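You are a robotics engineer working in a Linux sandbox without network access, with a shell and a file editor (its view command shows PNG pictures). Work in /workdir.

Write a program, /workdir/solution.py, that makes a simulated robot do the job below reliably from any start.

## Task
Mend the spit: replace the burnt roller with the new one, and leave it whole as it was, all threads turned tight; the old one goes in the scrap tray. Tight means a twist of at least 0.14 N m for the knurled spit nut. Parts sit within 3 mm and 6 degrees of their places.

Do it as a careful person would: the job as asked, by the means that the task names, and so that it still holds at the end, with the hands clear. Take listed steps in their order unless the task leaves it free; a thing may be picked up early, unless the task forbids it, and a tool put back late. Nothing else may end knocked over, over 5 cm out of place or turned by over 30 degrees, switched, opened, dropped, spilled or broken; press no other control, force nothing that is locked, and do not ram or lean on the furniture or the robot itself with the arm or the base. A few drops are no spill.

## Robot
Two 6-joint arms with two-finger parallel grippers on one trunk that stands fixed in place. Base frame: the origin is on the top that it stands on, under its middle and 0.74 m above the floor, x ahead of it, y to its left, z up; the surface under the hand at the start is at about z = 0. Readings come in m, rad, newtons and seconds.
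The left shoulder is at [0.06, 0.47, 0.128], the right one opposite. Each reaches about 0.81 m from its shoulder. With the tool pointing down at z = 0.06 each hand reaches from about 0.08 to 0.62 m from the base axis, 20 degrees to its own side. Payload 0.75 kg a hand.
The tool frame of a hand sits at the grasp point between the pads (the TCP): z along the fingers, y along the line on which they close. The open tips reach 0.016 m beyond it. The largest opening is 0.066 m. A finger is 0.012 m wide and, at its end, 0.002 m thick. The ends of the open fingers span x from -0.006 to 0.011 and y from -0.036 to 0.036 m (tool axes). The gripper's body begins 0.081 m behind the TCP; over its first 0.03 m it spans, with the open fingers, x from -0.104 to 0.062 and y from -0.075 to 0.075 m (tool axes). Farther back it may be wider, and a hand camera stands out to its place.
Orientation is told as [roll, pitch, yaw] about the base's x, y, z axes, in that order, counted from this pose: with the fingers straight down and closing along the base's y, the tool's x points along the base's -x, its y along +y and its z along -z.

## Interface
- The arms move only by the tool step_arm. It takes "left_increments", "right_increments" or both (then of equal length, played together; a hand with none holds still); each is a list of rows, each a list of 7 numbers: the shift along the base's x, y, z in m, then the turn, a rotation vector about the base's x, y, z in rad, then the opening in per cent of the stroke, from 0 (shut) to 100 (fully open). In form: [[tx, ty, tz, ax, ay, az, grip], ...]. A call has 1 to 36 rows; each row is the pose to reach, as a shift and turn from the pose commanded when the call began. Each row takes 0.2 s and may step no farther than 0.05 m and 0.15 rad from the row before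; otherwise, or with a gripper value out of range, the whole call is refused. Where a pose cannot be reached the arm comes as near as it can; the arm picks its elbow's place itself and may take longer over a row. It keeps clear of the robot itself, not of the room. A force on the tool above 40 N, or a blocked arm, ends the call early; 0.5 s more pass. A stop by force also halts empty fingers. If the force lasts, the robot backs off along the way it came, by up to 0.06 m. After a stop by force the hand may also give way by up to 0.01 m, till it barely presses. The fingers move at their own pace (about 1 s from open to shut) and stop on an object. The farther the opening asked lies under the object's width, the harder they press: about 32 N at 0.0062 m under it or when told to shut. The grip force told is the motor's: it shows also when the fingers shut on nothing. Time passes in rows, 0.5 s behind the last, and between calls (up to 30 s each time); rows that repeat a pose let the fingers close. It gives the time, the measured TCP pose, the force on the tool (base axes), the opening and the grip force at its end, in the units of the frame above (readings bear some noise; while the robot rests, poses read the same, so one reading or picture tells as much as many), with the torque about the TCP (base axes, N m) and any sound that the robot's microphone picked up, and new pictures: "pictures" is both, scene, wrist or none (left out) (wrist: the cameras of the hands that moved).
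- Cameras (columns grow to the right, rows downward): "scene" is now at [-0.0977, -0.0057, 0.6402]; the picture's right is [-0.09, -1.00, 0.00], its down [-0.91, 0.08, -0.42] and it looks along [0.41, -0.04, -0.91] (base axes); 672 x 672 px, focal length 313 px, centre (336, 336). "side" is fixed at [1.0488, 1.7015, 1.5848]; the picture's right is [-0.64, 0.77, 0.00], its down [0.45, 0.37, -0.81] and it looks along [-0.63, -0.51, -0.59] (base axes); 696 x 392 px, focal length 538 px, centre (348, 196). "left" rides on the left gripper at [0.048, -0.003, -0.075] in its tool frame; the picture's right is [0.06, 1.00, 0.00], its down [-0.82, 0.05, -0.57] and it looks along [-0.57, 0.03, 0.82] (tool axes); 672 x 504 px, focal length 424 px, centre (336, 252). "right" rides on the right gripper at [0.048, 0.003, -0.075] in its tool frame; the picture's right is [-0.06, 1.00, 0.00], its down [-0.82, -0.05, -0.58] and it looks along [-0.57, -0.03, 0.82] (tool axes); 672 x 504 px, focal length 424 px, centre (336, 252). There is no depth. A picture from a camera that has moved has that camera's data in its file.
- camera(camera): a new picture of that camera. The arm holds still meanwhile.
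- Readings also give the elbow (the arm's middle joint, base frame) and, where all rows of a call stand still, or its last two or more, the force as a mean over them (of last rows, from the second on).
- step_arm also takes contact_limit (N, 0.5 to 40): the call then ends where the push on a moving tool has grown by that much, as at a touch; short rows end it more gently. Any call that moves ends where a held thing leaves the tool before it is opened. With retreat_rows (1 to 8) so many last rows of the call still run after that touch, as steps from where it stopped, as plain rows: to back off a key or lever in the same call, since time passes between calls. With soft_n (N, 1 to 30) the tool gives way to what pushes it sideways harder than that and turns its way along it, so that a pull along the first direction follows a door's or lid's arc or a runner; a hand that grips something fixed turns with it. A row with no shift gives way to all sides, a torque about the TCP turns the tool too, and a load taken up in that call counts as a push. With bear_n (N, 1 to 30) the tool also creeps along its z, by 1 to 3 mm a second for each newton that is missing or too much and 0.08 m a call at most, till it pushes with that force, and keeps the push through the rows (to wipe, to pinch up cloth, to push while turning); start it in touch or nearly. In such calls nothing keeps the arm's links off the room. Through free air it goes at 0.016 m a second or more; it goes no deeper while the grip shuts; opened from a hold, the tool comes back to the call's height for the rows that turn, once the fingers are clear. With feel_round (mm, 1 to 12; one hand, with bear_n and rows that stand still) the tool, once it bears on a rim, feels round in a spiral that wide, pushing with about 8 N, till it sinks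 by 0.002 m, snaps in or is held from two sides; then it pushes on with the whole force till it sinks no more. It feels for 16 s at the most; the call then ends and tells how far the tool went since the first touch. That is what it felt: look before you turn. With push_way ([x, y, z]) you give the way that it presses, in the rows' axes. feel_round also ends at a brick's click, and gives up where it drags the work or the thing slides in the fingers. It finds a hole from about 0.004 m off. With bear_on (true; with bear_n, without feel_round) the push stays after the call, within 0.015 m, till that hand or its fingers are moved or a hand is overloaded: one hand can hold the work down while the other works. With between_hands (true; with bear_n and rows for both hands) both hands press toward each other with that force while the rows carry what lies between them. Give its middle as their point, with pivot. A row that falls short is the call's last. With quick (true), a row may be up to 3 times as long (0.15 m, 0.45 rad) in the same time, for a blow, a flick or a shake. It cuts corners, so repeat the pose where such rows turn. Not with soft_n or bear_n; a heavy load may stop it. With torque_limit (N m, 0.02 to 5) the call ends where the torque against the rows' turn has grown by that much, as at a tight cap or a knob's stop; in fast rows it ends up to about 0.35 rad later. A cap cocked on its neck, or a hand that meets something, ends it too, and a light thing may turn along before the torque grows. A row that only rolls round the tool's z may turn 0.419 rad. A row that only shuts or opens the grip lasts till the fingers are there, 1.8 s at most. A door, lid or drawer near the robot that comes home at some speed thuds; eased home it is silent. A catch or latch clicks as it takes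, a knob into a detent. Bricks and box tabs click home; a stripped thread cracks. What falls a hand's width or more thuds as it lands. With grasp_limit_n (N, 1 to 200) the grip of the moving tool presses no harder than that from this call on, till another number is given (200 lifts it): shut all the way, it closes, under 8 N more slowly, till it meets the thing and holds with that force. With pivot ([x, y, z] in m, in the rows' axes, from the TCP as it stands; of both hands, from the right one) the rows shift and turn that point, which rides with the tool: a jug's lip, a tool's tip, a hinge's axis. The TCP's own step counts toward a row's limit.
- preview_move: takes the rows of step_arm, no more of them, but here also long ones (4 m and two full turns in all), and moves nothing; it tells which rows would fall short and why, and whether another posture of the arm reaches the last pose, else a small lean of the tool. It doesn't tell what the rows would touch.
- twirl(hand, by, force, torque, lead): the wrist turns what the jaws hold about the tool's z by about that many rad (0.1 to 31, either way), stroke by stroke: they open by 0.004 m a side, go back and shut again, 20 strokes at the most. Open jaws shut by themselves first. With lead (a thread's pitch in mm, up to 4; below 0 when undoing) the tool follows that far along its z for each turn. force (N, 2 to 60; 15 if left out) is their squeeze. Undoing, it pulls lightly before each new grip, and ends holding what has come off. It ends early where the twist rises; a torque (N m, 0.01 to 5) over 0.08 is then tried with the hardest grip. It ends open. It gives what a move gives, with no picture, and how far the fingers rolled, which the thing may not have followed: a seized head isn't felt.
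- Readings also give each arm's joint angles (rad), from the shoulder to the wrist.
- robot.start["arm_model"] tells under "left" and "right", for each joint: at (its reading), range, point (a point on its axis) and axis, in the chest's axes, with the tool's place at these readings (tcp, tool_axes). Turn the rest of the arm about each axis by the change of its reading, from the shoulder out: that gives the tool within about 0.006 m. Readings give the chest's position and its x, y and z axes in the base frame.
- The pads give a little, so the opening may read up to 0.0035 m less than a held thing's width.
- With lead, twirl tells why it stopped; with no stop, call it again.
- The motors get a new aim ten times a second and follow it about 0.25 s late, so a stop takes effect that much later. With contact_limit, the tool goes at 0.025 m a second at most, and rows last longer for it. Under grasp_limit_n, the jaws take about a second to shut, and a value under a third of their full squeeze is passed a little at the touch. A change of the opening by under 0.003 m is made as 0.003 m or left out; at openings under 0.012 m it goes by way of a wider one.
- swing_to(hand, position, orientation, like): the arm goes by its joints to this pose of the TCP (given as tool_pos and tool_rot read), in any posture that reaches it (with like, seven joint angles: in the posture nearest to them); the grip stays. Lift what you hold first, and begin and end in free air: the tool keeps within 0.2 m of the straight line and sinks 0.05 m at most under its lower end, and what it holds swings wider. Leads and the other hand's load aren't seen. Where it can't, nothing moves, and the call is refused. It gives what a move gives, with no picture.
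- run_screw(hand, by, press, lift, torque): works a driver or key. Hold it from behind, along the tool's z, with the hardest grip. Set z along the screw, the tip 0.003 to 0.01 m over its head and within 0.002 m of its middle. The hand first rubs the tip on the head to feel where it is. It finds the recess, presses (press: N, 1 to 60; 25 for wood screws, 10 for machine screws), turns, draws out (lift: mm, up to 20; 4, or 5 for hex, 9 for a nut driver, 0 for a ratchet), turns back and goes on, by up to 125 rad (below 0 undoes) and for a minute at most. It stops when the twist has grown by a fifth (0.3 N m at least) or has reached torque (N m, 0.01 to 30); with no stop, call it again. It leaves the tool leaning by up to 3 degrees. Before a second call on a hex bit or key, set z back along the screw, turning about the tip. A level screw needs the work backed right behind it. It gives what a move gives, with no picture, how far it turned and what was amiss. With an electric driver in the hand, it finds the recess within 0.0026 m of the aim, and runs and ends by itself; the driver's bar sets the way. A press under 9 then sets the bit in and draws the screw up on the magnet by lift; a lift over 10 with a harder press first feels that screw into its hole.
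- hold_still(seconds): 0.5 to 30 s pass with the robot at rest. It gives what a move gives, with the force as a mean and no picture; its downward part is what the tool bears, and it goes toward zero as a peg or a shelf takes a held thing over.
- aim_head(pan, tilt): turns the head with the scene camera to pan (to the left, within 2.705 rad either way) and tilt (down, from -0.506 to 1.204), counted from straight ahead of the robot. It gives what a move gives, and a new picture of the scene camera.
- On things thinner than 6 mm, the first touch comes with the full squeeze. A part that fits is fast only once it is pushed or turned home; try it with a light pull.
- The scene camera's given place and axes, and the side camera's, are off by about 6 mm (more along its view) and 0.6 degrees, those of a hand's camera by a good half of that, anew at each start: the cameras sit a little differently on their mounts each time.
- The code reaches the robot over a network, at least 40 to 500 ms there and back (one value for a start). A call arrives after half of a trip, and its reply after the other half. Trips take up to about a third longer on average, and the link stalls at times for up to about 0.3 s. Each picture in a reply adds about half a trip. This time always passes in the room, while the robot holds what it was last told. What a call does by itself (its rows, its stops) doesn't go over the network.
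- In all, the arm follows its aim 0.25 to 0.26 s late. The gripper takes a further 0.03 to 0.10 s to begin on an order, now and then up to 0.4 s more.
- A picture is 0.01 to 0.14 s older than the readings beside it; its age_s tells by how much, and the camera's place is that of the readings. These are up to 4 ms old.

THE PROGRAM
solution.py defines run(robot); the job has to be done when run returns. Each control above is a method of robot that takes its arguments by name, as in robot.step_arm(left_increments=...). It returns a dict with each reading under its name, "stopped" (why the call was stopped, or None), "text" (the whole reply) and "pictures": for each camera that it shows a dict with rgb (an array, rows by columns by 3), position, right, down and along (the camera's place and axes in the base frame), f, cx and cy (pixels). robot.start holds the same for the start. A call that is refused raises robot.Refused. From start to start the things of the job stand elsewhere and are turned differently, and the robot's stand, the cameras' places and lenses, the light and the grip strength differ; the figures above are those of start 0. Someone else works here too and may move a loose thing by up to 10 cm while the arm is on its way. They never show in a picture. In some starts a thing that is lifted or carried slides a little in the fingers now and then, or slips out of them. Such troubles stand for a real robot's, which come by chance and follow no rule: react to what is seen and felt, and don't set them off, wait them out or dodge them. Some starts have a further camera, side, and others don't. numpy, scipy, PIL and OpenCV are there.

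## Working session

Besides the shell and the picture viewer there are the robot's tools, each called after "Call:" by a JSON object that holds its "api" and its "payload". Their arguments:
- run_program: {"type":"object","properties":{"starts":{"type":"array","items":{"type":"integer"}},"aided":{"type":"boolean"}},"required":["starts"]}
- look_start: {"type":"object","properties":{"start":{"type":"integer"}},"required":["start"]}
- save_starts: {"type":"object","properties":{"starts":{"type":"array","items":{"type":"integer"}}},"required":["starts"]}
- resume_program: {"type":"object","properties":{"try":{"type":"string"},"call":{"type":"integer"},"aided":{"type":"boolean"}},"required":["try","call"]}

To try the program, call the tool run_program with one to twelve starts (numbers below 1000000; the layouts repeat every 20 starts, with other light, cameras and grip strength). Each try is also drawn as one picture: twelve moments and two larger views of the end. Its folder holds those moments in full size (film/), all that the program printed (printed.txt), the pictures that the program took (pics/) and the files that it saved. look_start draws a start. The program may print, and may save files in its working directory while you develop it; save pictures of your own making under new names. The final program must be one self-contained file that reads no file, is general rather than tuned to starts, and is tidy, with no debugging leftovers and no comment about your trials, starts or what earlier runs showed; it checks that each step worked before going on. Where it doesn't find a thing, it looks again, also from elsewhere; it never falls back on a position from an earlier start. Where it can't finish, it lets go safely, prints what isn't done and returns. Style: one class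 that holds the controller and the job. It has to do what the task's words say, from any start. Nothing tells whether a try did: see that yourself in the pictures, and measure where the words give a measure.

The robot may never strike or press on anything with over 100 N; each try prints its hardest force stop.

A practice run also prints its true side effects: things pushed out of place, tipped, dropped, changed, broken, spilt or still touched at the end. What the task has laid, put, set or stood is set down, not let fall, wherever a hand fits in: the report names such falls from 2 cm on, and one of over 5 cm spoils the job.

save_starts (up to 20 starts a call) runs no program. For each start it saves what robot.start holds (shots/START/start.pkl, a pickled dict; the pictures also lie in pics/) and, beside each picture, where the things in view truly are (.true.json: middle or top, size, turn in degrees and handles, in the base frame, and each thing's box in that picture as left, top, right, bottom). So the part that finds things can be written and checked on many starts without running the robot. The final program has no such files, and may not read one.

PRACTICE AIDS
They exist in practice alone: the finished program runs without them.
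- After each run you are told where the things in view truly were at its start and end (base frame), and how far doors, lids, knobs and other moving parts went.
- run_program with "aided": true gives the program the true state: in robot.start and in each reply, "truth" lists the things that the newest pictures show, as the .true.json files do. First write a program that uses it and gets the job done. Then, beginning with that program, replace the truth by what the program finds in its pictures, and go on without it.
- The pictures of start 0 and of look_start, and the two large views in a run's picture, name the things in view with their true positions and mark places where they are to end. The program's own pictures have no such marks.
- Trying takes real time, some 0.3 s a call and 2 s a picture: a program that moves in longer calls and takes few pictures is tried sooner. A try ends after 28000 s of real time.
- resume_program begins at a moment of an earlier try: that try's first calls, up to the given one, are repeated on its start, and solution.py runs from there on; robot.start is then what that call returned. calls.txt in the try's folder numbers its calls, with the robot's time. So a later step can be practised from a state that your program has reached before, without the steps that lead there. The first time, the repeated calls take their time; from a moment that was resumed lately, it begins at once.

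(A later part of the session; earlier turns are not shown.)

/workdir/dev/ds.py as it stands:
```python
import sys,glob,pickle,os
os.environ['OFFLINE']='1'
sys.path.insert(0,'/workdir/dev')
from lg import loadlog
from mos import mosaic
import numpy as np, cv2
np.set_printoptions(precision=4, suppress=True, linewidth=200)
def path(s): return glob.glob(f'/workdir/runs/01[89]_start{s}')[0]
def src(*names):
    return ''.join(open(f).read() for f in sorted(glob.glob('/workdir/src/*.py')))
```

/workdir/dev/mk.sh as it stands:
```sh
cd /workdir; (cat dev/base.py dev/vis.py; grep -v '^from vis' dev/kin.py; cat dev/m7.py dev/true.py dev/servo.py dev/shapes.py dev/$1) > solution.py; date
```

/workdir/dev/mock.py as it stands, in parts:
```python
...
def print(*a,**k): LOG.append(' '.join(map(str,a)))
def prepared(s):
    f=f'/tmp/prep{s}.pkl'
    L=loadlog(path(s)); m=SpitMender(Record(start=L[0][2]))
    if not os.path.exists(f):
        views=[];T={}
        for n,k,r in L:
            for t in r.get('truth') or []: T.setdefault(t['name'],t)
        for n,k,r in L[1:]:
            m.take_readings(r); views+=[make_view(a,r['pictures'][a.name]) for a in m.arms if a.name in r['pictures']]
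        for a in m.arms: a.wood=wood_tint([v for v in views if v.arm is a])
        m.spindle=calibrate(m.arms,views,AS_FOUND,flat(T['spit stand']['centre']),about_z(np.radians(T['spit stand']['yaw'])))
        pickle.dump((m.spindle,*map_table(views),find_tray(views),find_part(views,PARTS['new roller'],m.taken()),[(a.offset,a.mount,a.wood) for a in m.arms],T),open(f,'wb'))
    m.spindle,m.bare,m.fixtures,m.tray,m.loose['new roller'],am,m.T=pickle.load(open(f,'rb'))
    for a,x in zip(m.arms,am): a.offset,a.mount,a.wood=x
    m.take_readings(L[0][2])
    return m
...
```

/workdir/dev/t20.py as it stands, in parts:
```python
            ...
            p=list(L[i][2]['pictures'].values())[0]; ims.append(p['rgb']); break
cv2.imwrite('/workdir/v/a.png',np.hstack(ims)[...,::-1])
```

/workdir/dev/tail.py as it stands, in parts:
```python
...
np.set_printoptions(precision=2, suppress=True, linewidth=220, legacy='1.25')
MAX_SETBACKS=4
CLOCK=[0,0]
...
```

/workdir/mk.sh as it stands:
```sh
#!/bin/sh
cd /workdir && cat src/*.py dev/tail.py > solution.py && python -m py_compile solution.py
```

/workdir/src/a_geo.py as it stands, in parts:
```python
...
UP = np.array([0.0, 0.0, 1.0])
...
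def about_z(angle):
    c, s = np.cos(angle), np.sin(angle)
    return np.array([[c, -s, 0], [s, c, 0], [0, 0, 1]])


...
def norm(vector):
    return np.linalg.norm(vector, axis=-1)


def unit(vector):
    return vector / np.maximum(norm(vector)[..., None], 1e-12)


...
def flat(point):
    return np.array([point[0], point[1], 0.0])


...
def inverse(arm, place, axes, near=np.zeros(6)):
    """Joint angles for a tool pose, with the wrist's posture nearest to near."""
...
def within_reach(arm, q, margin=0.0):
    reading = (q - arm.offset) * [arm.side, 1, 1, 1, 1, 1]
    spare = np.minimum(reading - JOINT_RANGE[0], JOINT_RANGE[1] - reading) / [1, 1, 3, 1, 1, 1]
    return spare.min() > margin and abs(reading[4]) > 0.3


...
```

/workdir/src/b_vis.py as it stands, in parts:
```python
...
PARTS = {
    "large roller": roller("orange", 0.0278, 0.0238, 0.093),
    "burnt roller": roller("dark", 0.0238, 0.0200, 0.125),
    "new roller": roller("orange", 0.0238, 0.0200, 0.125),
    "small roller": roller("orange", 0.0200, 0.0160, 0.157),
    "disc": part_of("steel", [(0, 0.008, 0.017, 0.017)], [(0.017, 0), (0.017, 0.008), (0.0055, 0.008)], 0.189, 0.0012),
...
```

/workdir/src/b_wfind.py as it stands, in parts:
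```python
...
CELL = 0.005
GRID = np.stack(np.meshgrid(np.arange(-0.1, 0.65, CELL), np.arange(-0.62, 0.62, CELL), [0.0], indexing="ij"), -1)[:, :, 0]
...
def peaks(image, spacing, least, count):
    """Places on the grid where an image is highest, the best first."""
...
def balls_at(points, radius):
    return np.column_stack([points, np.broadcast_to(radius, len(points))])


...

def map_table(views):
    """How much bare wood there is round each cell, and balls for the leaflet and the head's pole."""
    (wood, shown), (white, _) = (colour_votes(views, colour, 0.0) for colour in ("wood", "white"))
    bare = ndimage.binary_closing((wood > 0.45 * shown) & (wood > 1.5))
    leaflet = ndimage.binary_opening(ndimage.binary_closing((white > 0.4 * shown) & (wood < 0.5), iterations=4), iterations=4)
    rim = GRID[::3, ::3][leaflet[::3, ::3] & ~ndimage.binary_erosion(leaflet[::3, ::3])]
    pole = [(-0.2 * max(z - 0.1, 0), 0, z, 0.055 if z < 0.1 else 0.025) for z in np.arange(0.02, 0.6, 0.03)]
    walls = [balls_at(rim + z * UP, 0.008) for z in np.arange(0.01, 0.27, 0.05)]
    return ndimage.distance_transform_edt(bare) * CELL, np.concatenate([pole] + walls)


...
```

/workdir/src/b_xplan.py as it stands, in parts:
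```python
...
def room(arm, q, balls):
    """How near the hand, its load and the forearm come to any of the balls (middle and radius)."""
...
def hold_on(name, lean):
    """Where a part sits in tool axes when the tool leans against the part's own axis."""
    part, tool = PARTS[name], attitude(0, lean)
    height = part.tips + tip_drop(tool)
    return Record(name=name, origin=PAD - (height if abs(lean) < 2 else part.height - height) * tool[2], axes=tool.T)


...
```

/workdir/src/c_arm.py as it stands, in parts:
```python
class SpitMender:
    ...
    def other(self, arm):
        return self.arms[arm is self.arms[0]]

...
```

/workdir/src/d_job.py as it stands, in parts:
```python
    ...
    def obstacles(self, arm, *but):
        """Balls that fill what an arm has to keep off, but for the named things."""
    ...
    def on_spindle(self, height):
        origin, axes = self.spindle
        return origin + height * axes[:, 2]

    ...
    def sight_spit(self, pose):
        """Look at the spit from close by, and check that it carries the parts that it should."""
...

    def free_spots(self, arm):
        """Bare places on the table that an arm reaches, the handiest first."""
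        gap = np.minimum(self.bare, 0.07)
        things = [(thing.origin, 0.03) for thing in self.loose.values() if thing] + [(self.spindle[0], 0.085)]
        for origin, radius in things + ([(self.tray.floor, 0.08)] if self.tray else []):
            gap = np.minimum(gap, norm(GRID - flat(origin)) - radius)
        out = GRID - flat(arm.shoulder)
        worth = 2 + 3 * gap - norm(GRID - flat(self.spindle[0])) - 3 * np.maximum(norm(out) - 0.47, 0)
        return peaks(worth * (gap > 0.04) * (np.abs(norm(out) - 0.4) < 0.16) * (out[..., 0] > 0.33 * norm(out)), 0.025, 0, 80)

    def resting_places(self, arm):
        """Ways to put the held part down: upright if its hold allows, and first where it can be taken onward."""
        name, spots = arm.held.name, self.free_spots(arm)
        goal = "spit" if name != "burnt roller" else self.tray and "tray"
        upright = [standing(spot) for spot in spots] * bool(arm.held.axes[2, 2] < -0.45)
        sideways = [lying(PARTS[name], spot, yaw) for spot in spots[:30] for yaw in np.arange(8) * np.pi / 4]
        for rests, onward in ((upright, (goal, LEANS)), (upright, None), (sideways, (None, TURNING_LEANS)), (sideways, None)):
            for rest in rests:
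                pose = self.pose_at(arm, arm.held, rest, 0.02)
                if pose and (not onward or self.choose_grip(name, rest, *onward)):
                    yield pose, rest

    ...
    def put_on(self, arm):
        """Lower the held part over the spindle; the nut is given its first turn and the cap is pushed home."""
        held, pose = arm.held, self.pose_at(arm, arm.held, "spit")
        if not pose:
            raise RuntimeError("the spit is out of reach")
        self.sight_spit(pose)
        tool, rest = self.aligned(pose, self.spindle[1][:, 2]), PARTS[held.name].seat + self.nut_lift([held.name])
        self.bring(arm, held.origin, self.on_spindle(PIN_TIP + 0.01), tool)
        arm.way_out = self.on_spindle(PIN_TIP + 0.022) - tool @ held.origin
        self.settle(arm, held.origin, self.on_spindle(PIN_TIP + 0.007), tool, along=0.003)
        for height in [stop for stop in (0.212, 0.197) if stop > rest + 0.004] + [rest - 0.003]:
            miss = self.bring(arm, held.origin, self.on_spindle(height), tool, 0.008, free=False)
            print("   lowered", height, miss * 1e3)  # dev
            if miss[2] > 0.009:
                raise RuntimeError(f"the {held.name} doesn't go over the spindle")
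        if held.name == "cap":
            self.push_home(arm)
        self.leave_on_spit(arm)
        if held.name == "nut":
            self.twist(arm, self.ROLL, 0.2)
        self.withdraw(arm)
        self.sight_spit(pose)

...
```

```bash
cd /workdir/dev; cat > mp.py <<'E'
from mock import *
ims=[]
for s in map(int,sys.argv[1:]):
    m=prepared(s); im=np.dstack([np.clip(m.bare/.07,0,1)*155+100*(m.bare>0)]*3).astype(np.uint8)
    im=cv2.resize(im,None,fx=3,fy=3,interpolation=cv2.INTER_NEAREST)
    P=lambda p:(int((p[1]+.62)/CELL*3),int((p[0]+.1)/CELL*3))
    for b in m.fixtures: cv2.circle(im,P(b),int(b[3]/CELL*3),(255,128,0),1)
    for b in m.tray.balls: cv2.circle(im,P(b),2,(0,0,255),1)
    cv2.circle(im,P(m.spindle[0]),18,(0,160,255),-1); cv2.circle(im,P(m.loose['new roller'].origin),14,(0,160,255),2)
    for a,c in zip(m.arms,((0,200,0),(255,0,255))):
        cv2.circle(im,P(a.shoulder),20,c,2)
        for p in m.free_spots(a): cv2.circle(im,P(p),3+(a.side>0)*2,c,1)
    im=np.ascontiguousarray(im[::-1,::-1]); cv2.putText(im,str(s),(10,25),0,.8,(0,255,255),2); ims.append(im)
cv2.imwrite('/workdir/v/a.png',np.vstack([np.hstack(ims[i:i+2]) for i in range(0,len(ims),2)]))
E
python mp.py 102 110 100 104; grep -E "STEP|grip|park|clamp|REACH" /tmp/mock110.txt | head -40 | cut -c1-170;  grep -E "STEP|grip|park|clamp|REACH" /tmp/mock102.txt | head -40 | cut -c1-170
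```

```text
STEP pull_cap ()
   clamp left (np.float64(0.26310313906946714), array([-1.27,  0.43,  2.01,  0.69, -0.99, -0.42])) 0.9479966662570325
   clamp right None None
   grip cap right 15.0 [ 1.3   0.12  1.41  0.25  1.67 -1.82]
   park [ 0.24 -0.18  0.  ] [0. 0. 1.] [ 1.01  0.05  2.29  0.02  0.54 -0.05]
STEP transfer ('nut', None)
   grip nut right 15.0 [ 1.3   0.12  1.47  0.25  1.62 -1.84]
   park [ 0.275 -0.085  0.   ] [0. 0. 1.] [ 0.99  0.33  1.88  0.22  0.72 -0.72]
STEP transfer ('disc', None)
   grip disc right 15.0 [ 1.3   0.13  1.5   0.25  1.58 -1.85]
   park [ 0.16  -0.245  0.   ] [0. 0. 1.] [ 1.11 -0.21  2.62  0.11  0.48 -0.29]
STEP transfer ('small roller', None)
   grip small roller right 15.0 [ 1.3   0.09  1.62  0.26  1.45 -1.62]
   park [ 0.23 -0.03  0.  ] [0. 0. 1.] [ 1.13  0.41  1.7   0.22  0.85 -0.83]
   REACH right [ 1.13  0.52  0.53  0.02  2.08 -0.79]
STEP transfer ('burnt roller', 'tray')
   grip burnt roller right -22.0 [1.23 0.19 1.63 0.36 1.47 1.17]
   park [ 0.34  -0.165  0.   ] [0. 0. 1.] [0.82 0.61 1.38 0.01 1.54 0.03]
STEP transfer ('burnt roller', 'tray')
   grip burnt roller right 18.0 [ 0.84  0.2   2.04 -0.03  0.58  0.07]
STEP transfer ('new roller', 'spit')
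   grip new roller left 0.0 [-1.06 -0.15  2.51 -0.51  0.75 -1.48]
   park [0.195 0.27  0.   ] [0. 0. 1.] [-0.98 -0.12  2.43  0.    0.83  0.07]
STEP transfer ('new roller', 'spit')
   grip new roller left 0.0 [-0.98 -0.12  2.43  0.    0.83  0.07]
   park [0.195 0.27  0.   ] [0. 0. 1.] [-0.98 -0.12  2.43 -0.    0.84  0.07]
STEP transfer ('new roller', 'spit')
   grip new roller left 0.0 [-0.98 -0.12  2.43  0.    0.83  0.07]
   park [0.195 0.27  0.   ] [0. 0. 1.] [-0.98 -0.12  2.43 -0.    0.84  0.07]
STEP transfer ('new roller', 'spit')
   grip new roller left 0.0 [-0.98 -0.12  2.43  0.    0.83  0.07]
   park [0.195 0.27  0.   ] [0. 0. 1.] [-0.98 -0.12  2.43 -0.    0.84  0.07]
STEP transfer ('new roller', 'spit')
   grip new roller left 0.0 [-0.98 -0.12  2.43  0.    0.83  0.07]
   park [0.195 0.27  0.   ] [0. 0. 1.] [-0.98 -0.12  2.43 -0.    0.84  0.07]
STEP transfer ('new roller', 'spit')
   grip new roller left 0.0 [-0.98 -0.12  2.43  0.    0.83  0.07]
   park [0.195 0.27  0.   ] [0. 0. 1.] [-0.98 -0.12  2.43 -0.    0.84  0.07]
STEP transfer ('new roller', 'spit')
   grip new roller left 0.0 [-0.98 -0.12  2.43  0.    0.83  0.07]
STEP pull_cap ()
   clamp left None -0.4552089636536265
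   clamp right (np.float64(0.0425759194684725), array([ 0.9 ,  0.26,  2.33, -1.01, -1.25,  0.47])) 0.5747553924645029
   grip cap left 15.0 [-1.3   0.44  0.96 -0.07  1.5   0.27]
   REACH left [-1.3   0.52  0.52 -0.03  2.07  0.29]
   REACH left [-1.3   0.52  0.52 -0.03  2.07  0.29]
```

View /workdir/v/a.png

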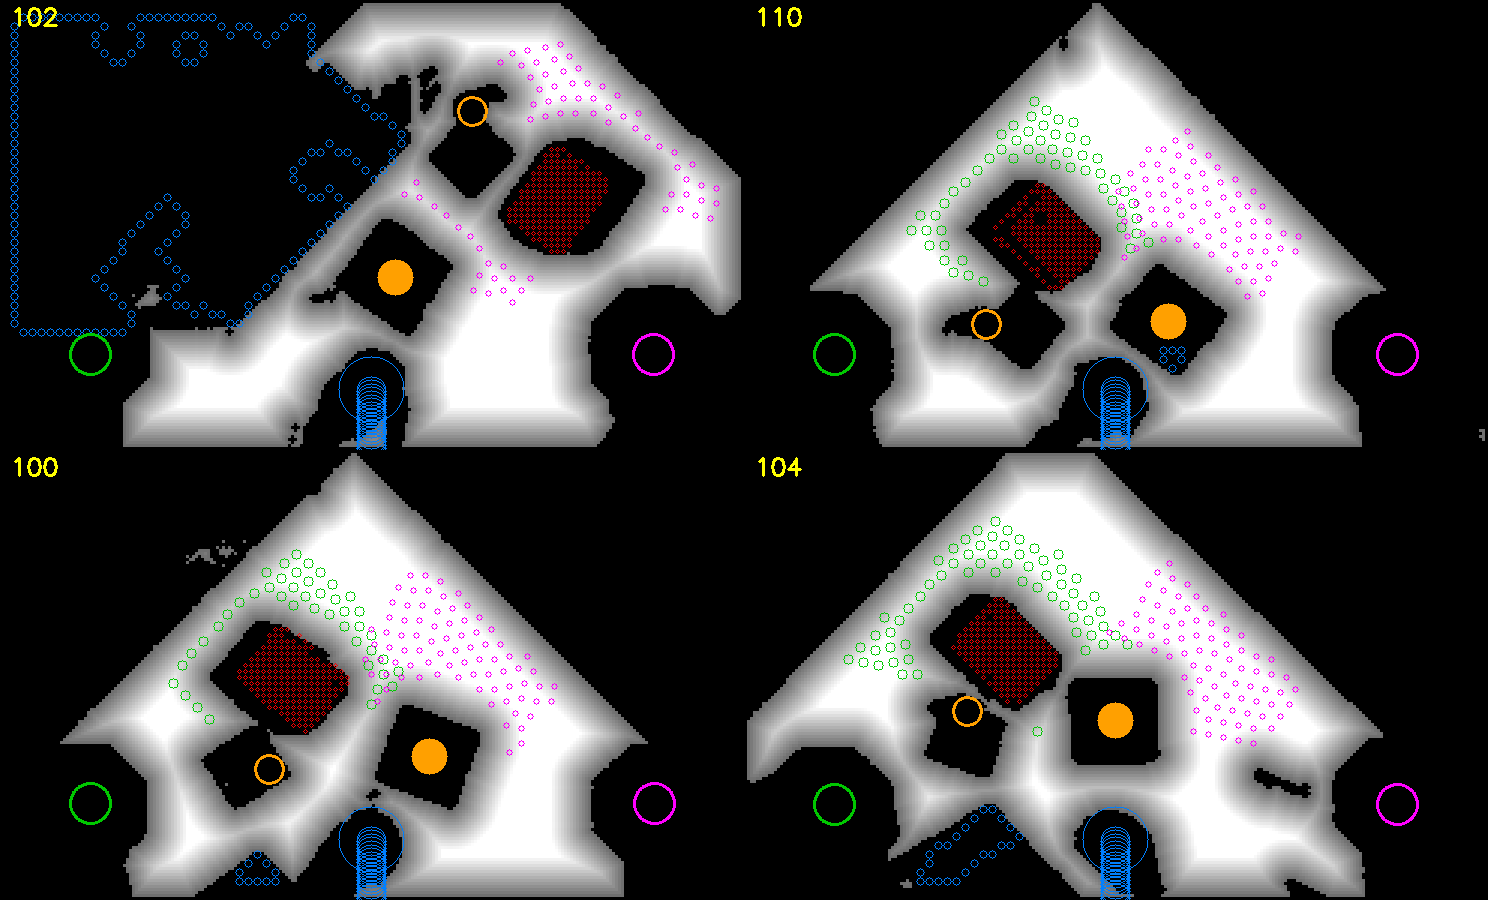

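```bash
cd /workdir; cat > dev/ed.py <<'E'
def sub(f,a,b,n=1):
    s=open(f).read(); assert s.count(a)>=1,(f,a)
    if n==1: assert s.count(a)==1,(f,a,s.count(a))
    open(f,'w').write(s.replace(a,b))
def between(f,a,b,new):
    s=open(f).read(); i=s.index(a); j=s.index(b,i); open(f,'w').write(s[:i]+new+s[j:])
A,B,W,P,C,D=['/workdir/src/'+x for x in('a_geo.py','b_vis.py','b_wfind.py','b_xplan.py','c_arm.py','d_job.py')]
E
cd dev; python - <<'E'
from ed import *
sub(W,"def map_table(views):","def map_table(views, stand):")
sub(W,"""    leaflet = ndimage.binary_opening(ndimage.binary_closing((white > 0.4 * shown) & (wood < 0.5), iterations=4), iterations=4)
""","""    leaflet = ndimage.binary_closing((white > 0.4 * shown) & (wood < 0.5) & (norm(GRID - stand) > 0.1), iterations=4)
    leaflet = ndimage.binary_opening(leaflet, iterations=4)
""")
sub(D,"map_table(views)","map_table(views, self.spindle[0])")
between(D,"    def free_spots(","    def resting_places(",'''    def free_spots(self, arm, radius):
        """Bare places on the table within an arm's reach: first the handy ones that the other arm has no use for."""
        gap = np.minimum(self.bare, 0.07)
        things = [(thing.origin, 0.03) for thing in self.loose.values() if thing] + [(self.spindle[0], 0.085)]
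        for origin, size in things + ([(self.tray.floor, 0.08)] if self.tray else []):
            gap = np.minimum(gap, norm(GRID - flat(origin)) - size)
        out, shared = GRID - flat(arm.shoulder), norm(GRID - flat(self.other(arm).shoulder)) < 0.58
        strain = np.maximum(norm(out) - 0.47, 0) + np.maximum(0.33 * norm(out) - out[..., 0], 0)
        worth = 2 + 3 * gap - norm(GRID - flat(self.spindle[0])) - 3 * strain - 0.1 * shared
        return peaks(worth * (gap > radius + 0.018) * (np.abs(norm(out) - 0.4) < 0.16) * (out[..., 0] > 0.03), 0.025, 0, 150)

''')
sub(D,"""        name, spots = arm.held.name, self.free_spots(arm)
        goal = "spit" if name != "burnt roller" else self.tray and "tray"
""","""        name = arm.held.name
        spots, goal = self.free_spots(arm, PARTS[name].radius), "spit" if name != "burnt roller" else self.tray and "tray"
""")
sub(D,"""        self.sight_spit(pose)
        tool, rest =""","""        self.sight_spit(pose)
        if held.name == "nut":
            self.undone, self.tight = self.THREAD, False
        tool, rest =""")
s=open('mock.py').read().replace("*map_table(views)","*map_table(views,m.spindle[0])"); open('mock.py','w').write(s)
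s=open('mp.py').read().replace("m.free_spots(a)","m.free_spots(a,.02)"); open('mp.py','w').write(s)
E
rm /tmp/prep*; (python mock.py 100 110 > /tmp/o1 & python mock.py 110 120 > /tmp/o2; wait); cat /tmp/o1 /tmp/o2 | sed 's/room.*cpu/cpu/' | cut -c1-230
```

```text
100 True t 542 pics 55 reach 6 cpu 3 r6 r6 r6 r6 r6 l9 l6 r6 r6 r6 r6 r6 r6 []
101 True t 487 pics 49 reach 4 cpu 2 l9 l9 l9 l9 l9 l9 l9 l9 l9 l9 l9 []
102 False t 36 pics 2 reach 2 cpu 2 l15 ['Setback: there is no free place for the cap', 'Setback: there is no free place for the cap']
103 True t 479 pics 49 reach 8 cpu 2 l0 l0 l0 l3 l3 l3 l3 l0 l0 l0 l0 []
104 True t 490 pics 49 reach 9 cpu 2 l6 l6 l6 l6 l6 l9 l9 l6 l6 l6 l6 []
105 True t 488 pics 49 reach 3 cpu 2 r0 r0 r0 r3 l9 l9 r6 r0 r0 r0 r0 []
106 True t 482 pics 49 reach 6 cpu 3 l12 l12 l12 l12 l12 l12 l12 l12 l12 l12 l12 []
107 True t 478 pics 49 reach 3 cpu 2 l0 l0 l0 l0 l0 l0 l0 l0 l0 l0 l0 []
108 True t 487 pics 49 reach 28 cpu 2 r0 r0 r0 r6 r6 r6 r6 r0 r0 r0 r0 []
109 True t 489 pics 49 reach 3 cpu 2 r0 r0 r0 r0 l9 l12 r3 r3 r3 r0 r3 []
110 True t 520 pics 52 reach 1 cpu 5 r15 r15 r15 r15 r18 l0 r15 r15 r15 r15 r15 r15 []
111 True t 492 pics 49 reach 1 cpu 2 r0 r0 r0 r0 l12 l12 r3 r0 r0 r0 r0 []
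112 True t 531 pics 55 reach 2 cpu 4 r0 r0 r0 r0 r0 l9 l0 r22 r3 r3 r3 r0 r3 []
113 True t 475 pics 49 reach 7 cpu 2 l0 l0 l0 l0 l0 l0 l0 l0 l0 l0 l0 []
114 True t 519 pics 52 reach 2 cpu 5 r9 r9 r9 r9 r12 l27 r22 r9 r9 r9 r9 r9 []
115 True t 484 pics 49 reach 3 cpu 2 l6 l6 l6 l6 l6 l9 l9 l9 l9 l6 l9 []
116 True t 477 pics 49 reach 2 cpu 2 l0 l0 l0 l0 l0 l0 l0 l0 l0 l0 l0 []
117 True t 539 pics 55 reach 4 cpu 4 r9 r9 r9 r9 r9 l0 l0 r15 r9 r9 r9 r9 r9 []
118 True t 538 pics 55 reach 2 cpu 3 r9 r9 r9 r9 r9 l0 l22 r12 r12 r12 r12 r9 r12 []
119 True t 481 pics 49 reach 8 cpu 2 l0 l0 l0 l0 l0 l3 l3 l3 l3 l0 l3 []
```

```bash
cd /workdir/dev; cat > t21.py <<'E'
from mock import *
m=prepared(102); arm=m.arms[0]; arm.held=hold_on('cap',np.radians(15))
sp=m.free_spots(arm,.009); builtins.print(len(sp))
for s in sp[:40]:
    best=[]
    for yaw in np.arange(24)*np.pi/12:
        tool=about_z(yaw)@arm.held.axes.T; place=s-tool@arm.held.origin; at=inverse(arm,place,tool); off=inverse(arm,place+.07*UP,tool)
        if within_reach(arm,at,.02) and within_reach(arm,off,.02): best.append(round(min(room(arm,at,m.obstacles(arm)),room(arm,off,m.obstacles(arm))),3))
    builtins.print(s[:2],len(best),max(best,default=None))
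for h in m.arms:
  for yaw in np.arange(24)*np.pi/12:
    hold=hold_on('burnt roller',np.pi/2); tool=about_z(yaw)@hold.axes.T; place=m.on_spindle(.125)-tool@hold.origin; at=inverse(h,place,tool); off=inverse(h,place-.06*tool[:,2],tool)
    if within_reach(h,at,.03) and within_reach(h,off,.03): builtins.print(h.name,np.degrees(yaw).round(),at.round(2),room(h,at,m.obstacles(h,'spit')),room(h,off,m.obstacles(h,'spit')))
E
python t21.py; ls ../runs/018_start102/film | head -3
```

```text
19
[0.195 0.095] 15 -0.011
[0.175 0.115] 13 -0.014
[0.215 0.075] 17 -0.015
[0.155 0.13 ] 11 -0.033
[0.13  0.135] 9 -0.024
[0.105 0.14 ] 3 -0.038
[0.125 0.16 ] 9 -0.034
[0.115 0.115] 5 -0.025
[0.29 0.01] 23 -0.026
[0.09 0.12] 0 None
[0.1   0.165] 4 -0.035
[0.1  0.19] 5 -0.035
[ 0.31 -0.01] 16 -0.03
[0.12 0.05] 0 None
[0.115 0.09 ] 1 -0.025
[0.1  0.07] 0 None
[0.09  0.095] 0 None
[0.095 0.045] 0 None
[0.09 0.02] 0 None
left 255.0 [-1.03  0.39  2.07  0.92 -1.12 -0.52] -0.008 -0.01635904324832224
left 270.0 [-1.17  0.33  2.2   0.48 -1.01 -0.27] -0.033246964577828365 -0.028910064193375426
right 105.0 [ 0.9   0.26  2.33 -1.01 -1.25  0.47] 0.044500000000000005 0.04450000000000003
00_0s.png
01_5s.png
02_5s.png
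```

View /workdir/runs/018_start102/pics/000_scene.png

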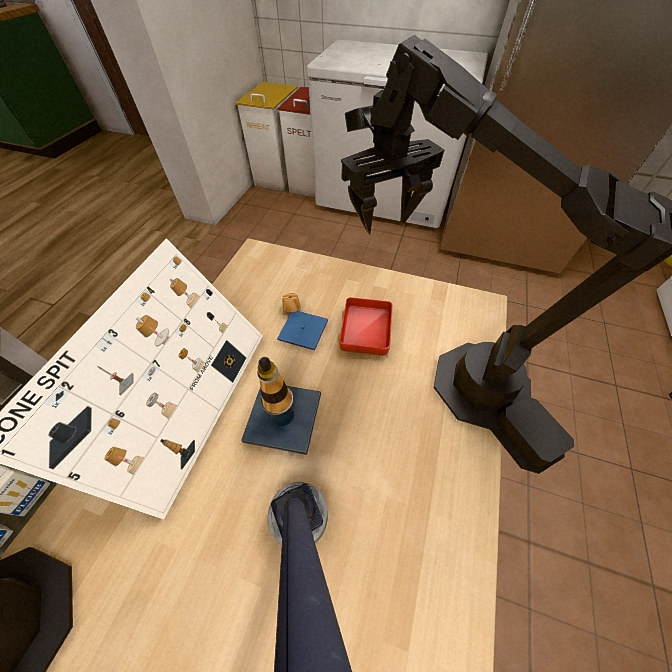

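```bash
cd /workdir/dev; python - <<'E'
from mock import *
for s in (102,108,100,104,118,114):
    m=prepared(s); t=m.T.get('cone spit leaflet'); builtins.print(s,{k:v for k,v in (t or {}).items() if k!='box'})
E
```

```text
102 {'name': 'cone spit leaflet', 'centre': [0.322, 0.143, 0.133], 'size': [0.42, 0.193, 0.265], 'yaw': -43.0, 'tilt': 0, 'foot_top_z': [0.0, 0.265]}
108 {'name': 'cone spit leaflet', 'centre': [0.552, 0.088, 0.133], 'size': [0.42, 0.193, 0.265], 'yaw': -97.0, 'tilt': 0, 'foot_top_z': [0.0, 0.265]}
100 {'name': 'cone spit leaflet', 'centre': [-0.226, 0.093, 0.133], 'size': [0.42, 0.193, 0.265], 'yaw': 46.0, 'tilt': 0, 'foot_top_z': [0.0, 0.265]}
104 {'name': 'cone spit leaflet', 'centre': [-0.152, 0.137, 0.133], 'size': [0.42, 0.193, 0.265], 'yaw': 40.0, 'tilt': 0, 'foot_top_z': [0.0, 0.265]}
118 {'name': 'cone spit leaflet', 'centre': [-0.213, 0.118, 0.133], 'size': [0.42, 0.193, 0.265], 'yaw': 42.0, 'tilt': 0, 'foot_top_z': [0.0, 0.265]}
114 {'name': 'cone spit leaflet', 'centre': [-0.217, 0.075, 0.133], 'size': [0.42, 0.193, 0.265], 'yaw': 42.0, 'tilt': 0, 'foot_top_z': [0.0, 0.265]}
```

```bash
cd /workdir/dev; python - <<'E'
from ed import *
sub(W,"""    walls = [balls_at(rim + z * UP, 0.008) for z in np.arange(0.01, 0.27, 0.05)]
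""","""    slope = UP + 0.45 * unit(min(rim - stand, key=norm, default=0 * UP))  # the leaflet leans back
    walls = [balls_at(rim + z * slope, 0.008) for z in np.arange(0.01, 0.27, 0.035)]
""")
E
rm /tmp/prep*; (python mock.py 100 110 > /tmp/o1 & python mock.py 110 120 > /tmp/o2; wait); cat /tmp/o1 /tmp/o2 | sed 's/room.*cpu/cpu/' | cut -c1-230;  grep -E "STEP|grip|park|clamp|REACH" /tmp/mock102.txt | head -12 | cut -c1-170; grep -E "STEP|grip|park|clamp|REACH" /tmp/mock108.txt | uniq | head -40 | cut -c1-170
```

```text
100 True t 542 pics 55 reach 6 cpu 3 r6 r6 r6 r6 r6 l9 l6 r6 r6 r6 r6 r6 r6 []
101 True t 487 pics 49 reach 4 cpu 2 l9 l9 l9 l9 l9 l9 l9 l9 l9 l9 l9 []
102 True t 500 pics 49 reach 4 cpu 3 l15 r0 r0 r0 r0 r0 r0 r0 r0 r0 l18 []
103 True t 479 pics 49 reach 8 cpu 2 l0 l0 l0 l3 l3 l3 l3 l0 l0 l0 l0 []
104 True t 490 pics 49 reach 9 cpu 2 l6 l6 l6 l6 l6 l9 l9 l6 l6 l6 l6 []
105 True t 488 pics 49 reach 3 cpu 2 r0 r0 r0 r3 l9 l9 r6 r0 r0 r0 r0 []
106 True t 482 pics 49 reach 6 cpu 3 l12 l12 l12 l12 l12 l12 l12 l12 l12 l12 l12 []
107 True t 478 pics 49 reach 3 cpu 2 l0 l0 l0 l0 l0 l0 l0 l0 l0 l0 l0 []
108 True t 482 pics 49 reach 4 cpu 2 r0 r0 r0 r6 r6 r6 r6 r0 r0 r0 r0 []
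109 True t 489 pics 49 reach 3 cpu 2 r0 r0 r0 r0 l9 l12 r3 r3 r3 r0 r3 []
110 True t 520 pics 52 reach 1 cpu 4 r15 r15 r15 r15 r18 l0 r15 r15 r15 r15 r15 r15 []
111 True t 492 pics 49 reach 1 cpu 2 r0 r0 r0 r0 l12 l12 r3 r0 r0 r0 r0 []
112 True t 530 pics 55 reach 2 cpu 4 r0 r0 r0 r0 r0 l9 l0 r22 r3 r3 r3 r0 r3 []
113 True t 476 pics 49 reach 6 cpu 2 l0 l0 l0 l0 l0 l0 l0 l0 l0 l0 l0 []
114 True t 520 pics 52 reach 2 cpu 5 r9 r9 r9 r9 r12 l27 r22 r9 r9 r9 r9 r9 []
115 True t 485 pics 49 reach 3 cpu 3 l6 l6 l6 l6 l6 l9 l9 l9 l9 l6 l9 []
116 True t 477 pics 49 reach 2 cpu 2 l0 l0 l0 l0 l0 l0 l0 l0 l0 l0 l0 []
117 True t 538 pics 55 reach 4 cpu 4 r9 r9 r9 r9 r9 l0 l0 r15 r9 r9 r9 r9 r9 []
118 True t 538 pics 55 reach 2 cpu 3 r9 r9 r9 r9 r9 l0 l22 r12 r12 r12 r12 r9 r12 []
119 True t 481 pics 49 reach 8 cpu 2 l0 l0 l0 l0 l0 l3 l3 l3 l3 l0 l3 []
STEP pull_cap ()
   clamp left None -0.4552089636536265
   clamp right (np.float64(0.0425759194684725), array([ 0.9 ,  0.26,  2.33, -1.01, -1.25,  0.47])) 0.5747553924645029
   grip cap left 15.0 [-1.3   0.44  0.96 -0.07  1.5   0.27]
   park [0.13  0.135 0.   ] [0. 0. 1.] [-1.29  0.3   1.91 -0.14  1.16  2.7 ]
STEP transfer ('nut', None)
   grip nut right 0.0 [ 1.28  0.33  1.16  0.    1.65 -0.03]
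   park [ 0.16  -0.195  0.   ] [0. 0. 1.] [ 1.22  0.04  2.28  0.    0.82 -0.09]
STEP transfer ('disc', None)
   grip disc right 0.0 [ 1.28  0.33  1.2   0.    1.62 -0.03]
   park [ 0.255 -0.165  0.   ] [0. 0. 1.] [ 0.99  0.24  2.01 -0.    0.89  1.78]
STEP transfer ('small roller', None)
STEP pull_cap ()
   clamp left (np.float64(-0.9749940908046851), array([-1.16,  0.45,  1.96, -0.15, -0.85,  0.1 ])) 0.13160329008445265
   clamp right (np.float64(-0.6451366309888802), array([ 0.79,  0.25,  2.34, -0.59, -1.1 ,  0.29])) None
   grip cap right 0.0 [1.   0.46 0.9  0.   1.78 1.79]
   park [ 0.175 -0.14   0.   ] [0. 0. 1.] [ 1.24  0.2   2.05 -0.    0.89 -0.33]
STEP transfer ('nut', None)
   grip nut right 0.0 [ 1.02  0.45  0.97  0.    1.72 -1.6 ]
   park [ 0.42 -0.17  0.  ] [0. 0. 1.] [0.7  0.53 1.52 0.   1.09 1.48]
STEP transfer ('disc', None)
   grip disc right 0.0 [1.   0.45 1.01 0.   1.68 1.26]
   REACH right [ 0.73  0.53  0.53 -0.07  2.12  1.44]
   park [ 0.245 -0.165  0.   ] [0. 0. 1.] [ 1.02  0.22  2.05 -0.    0.88  2.59]
STEP transfer ('small roller', None)
   grip small roller right 6.0 [ 1.01  0.36  1.21  0.    1.46 -0.04]
   park [ 0.145 -0.225  0.   ] [0. 0. 1.] [ 1.17 -0.1   2.41  0.14  0.8  -1.28]
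STEP transfer ('burnt roller', 'tray')
   grip burnt roller right 6.0 [ 1.01  0.37  1.3   0.    1.36 -0.04]
STEP transfer ('new roller', 'spit')
   grip new roller right 6.0 [ 0.48  0.36  1.76 -0.02  0.91 -0.03]
STEP transfer ('small roller', 'spit')
   grip small roller right 6.0 [ 1.17 -0.1   2.41  0.14  0.79 -1.28]
STEP transfer ('disc', 'spit')
   grip disc right 0.0 [1.02 0.22 2.05 0.   0.88 2.59]
STEP transfer ('nut', 'spit')
   grip nut right 0.0 [0.69 0.53 1.52 0.   1.09 1.47]
   REACH right [ 0.72  0.53  0.53 -0.07  2.12  1.43]
   REACH right [ 0.77  0.53  0.54 -0.09  2.1   1.18]
STEP screw_tight ()
   grip nut right 0.0 [ 1.02  0.45  0.97  0.    1.72 -1.6 ]
STEP transfer ('cap', 'spit')
   grip cap right 0.0 [ 1.24  0.21  2.05  0.    0.89 -0.33]
```

```bash
cd /workdir; sed -i 's/^MAX_SETBACKS=4/MAX_SETBACKS=6/' dev/tail.py; ./mk.sh
```

```text
(no output)
```

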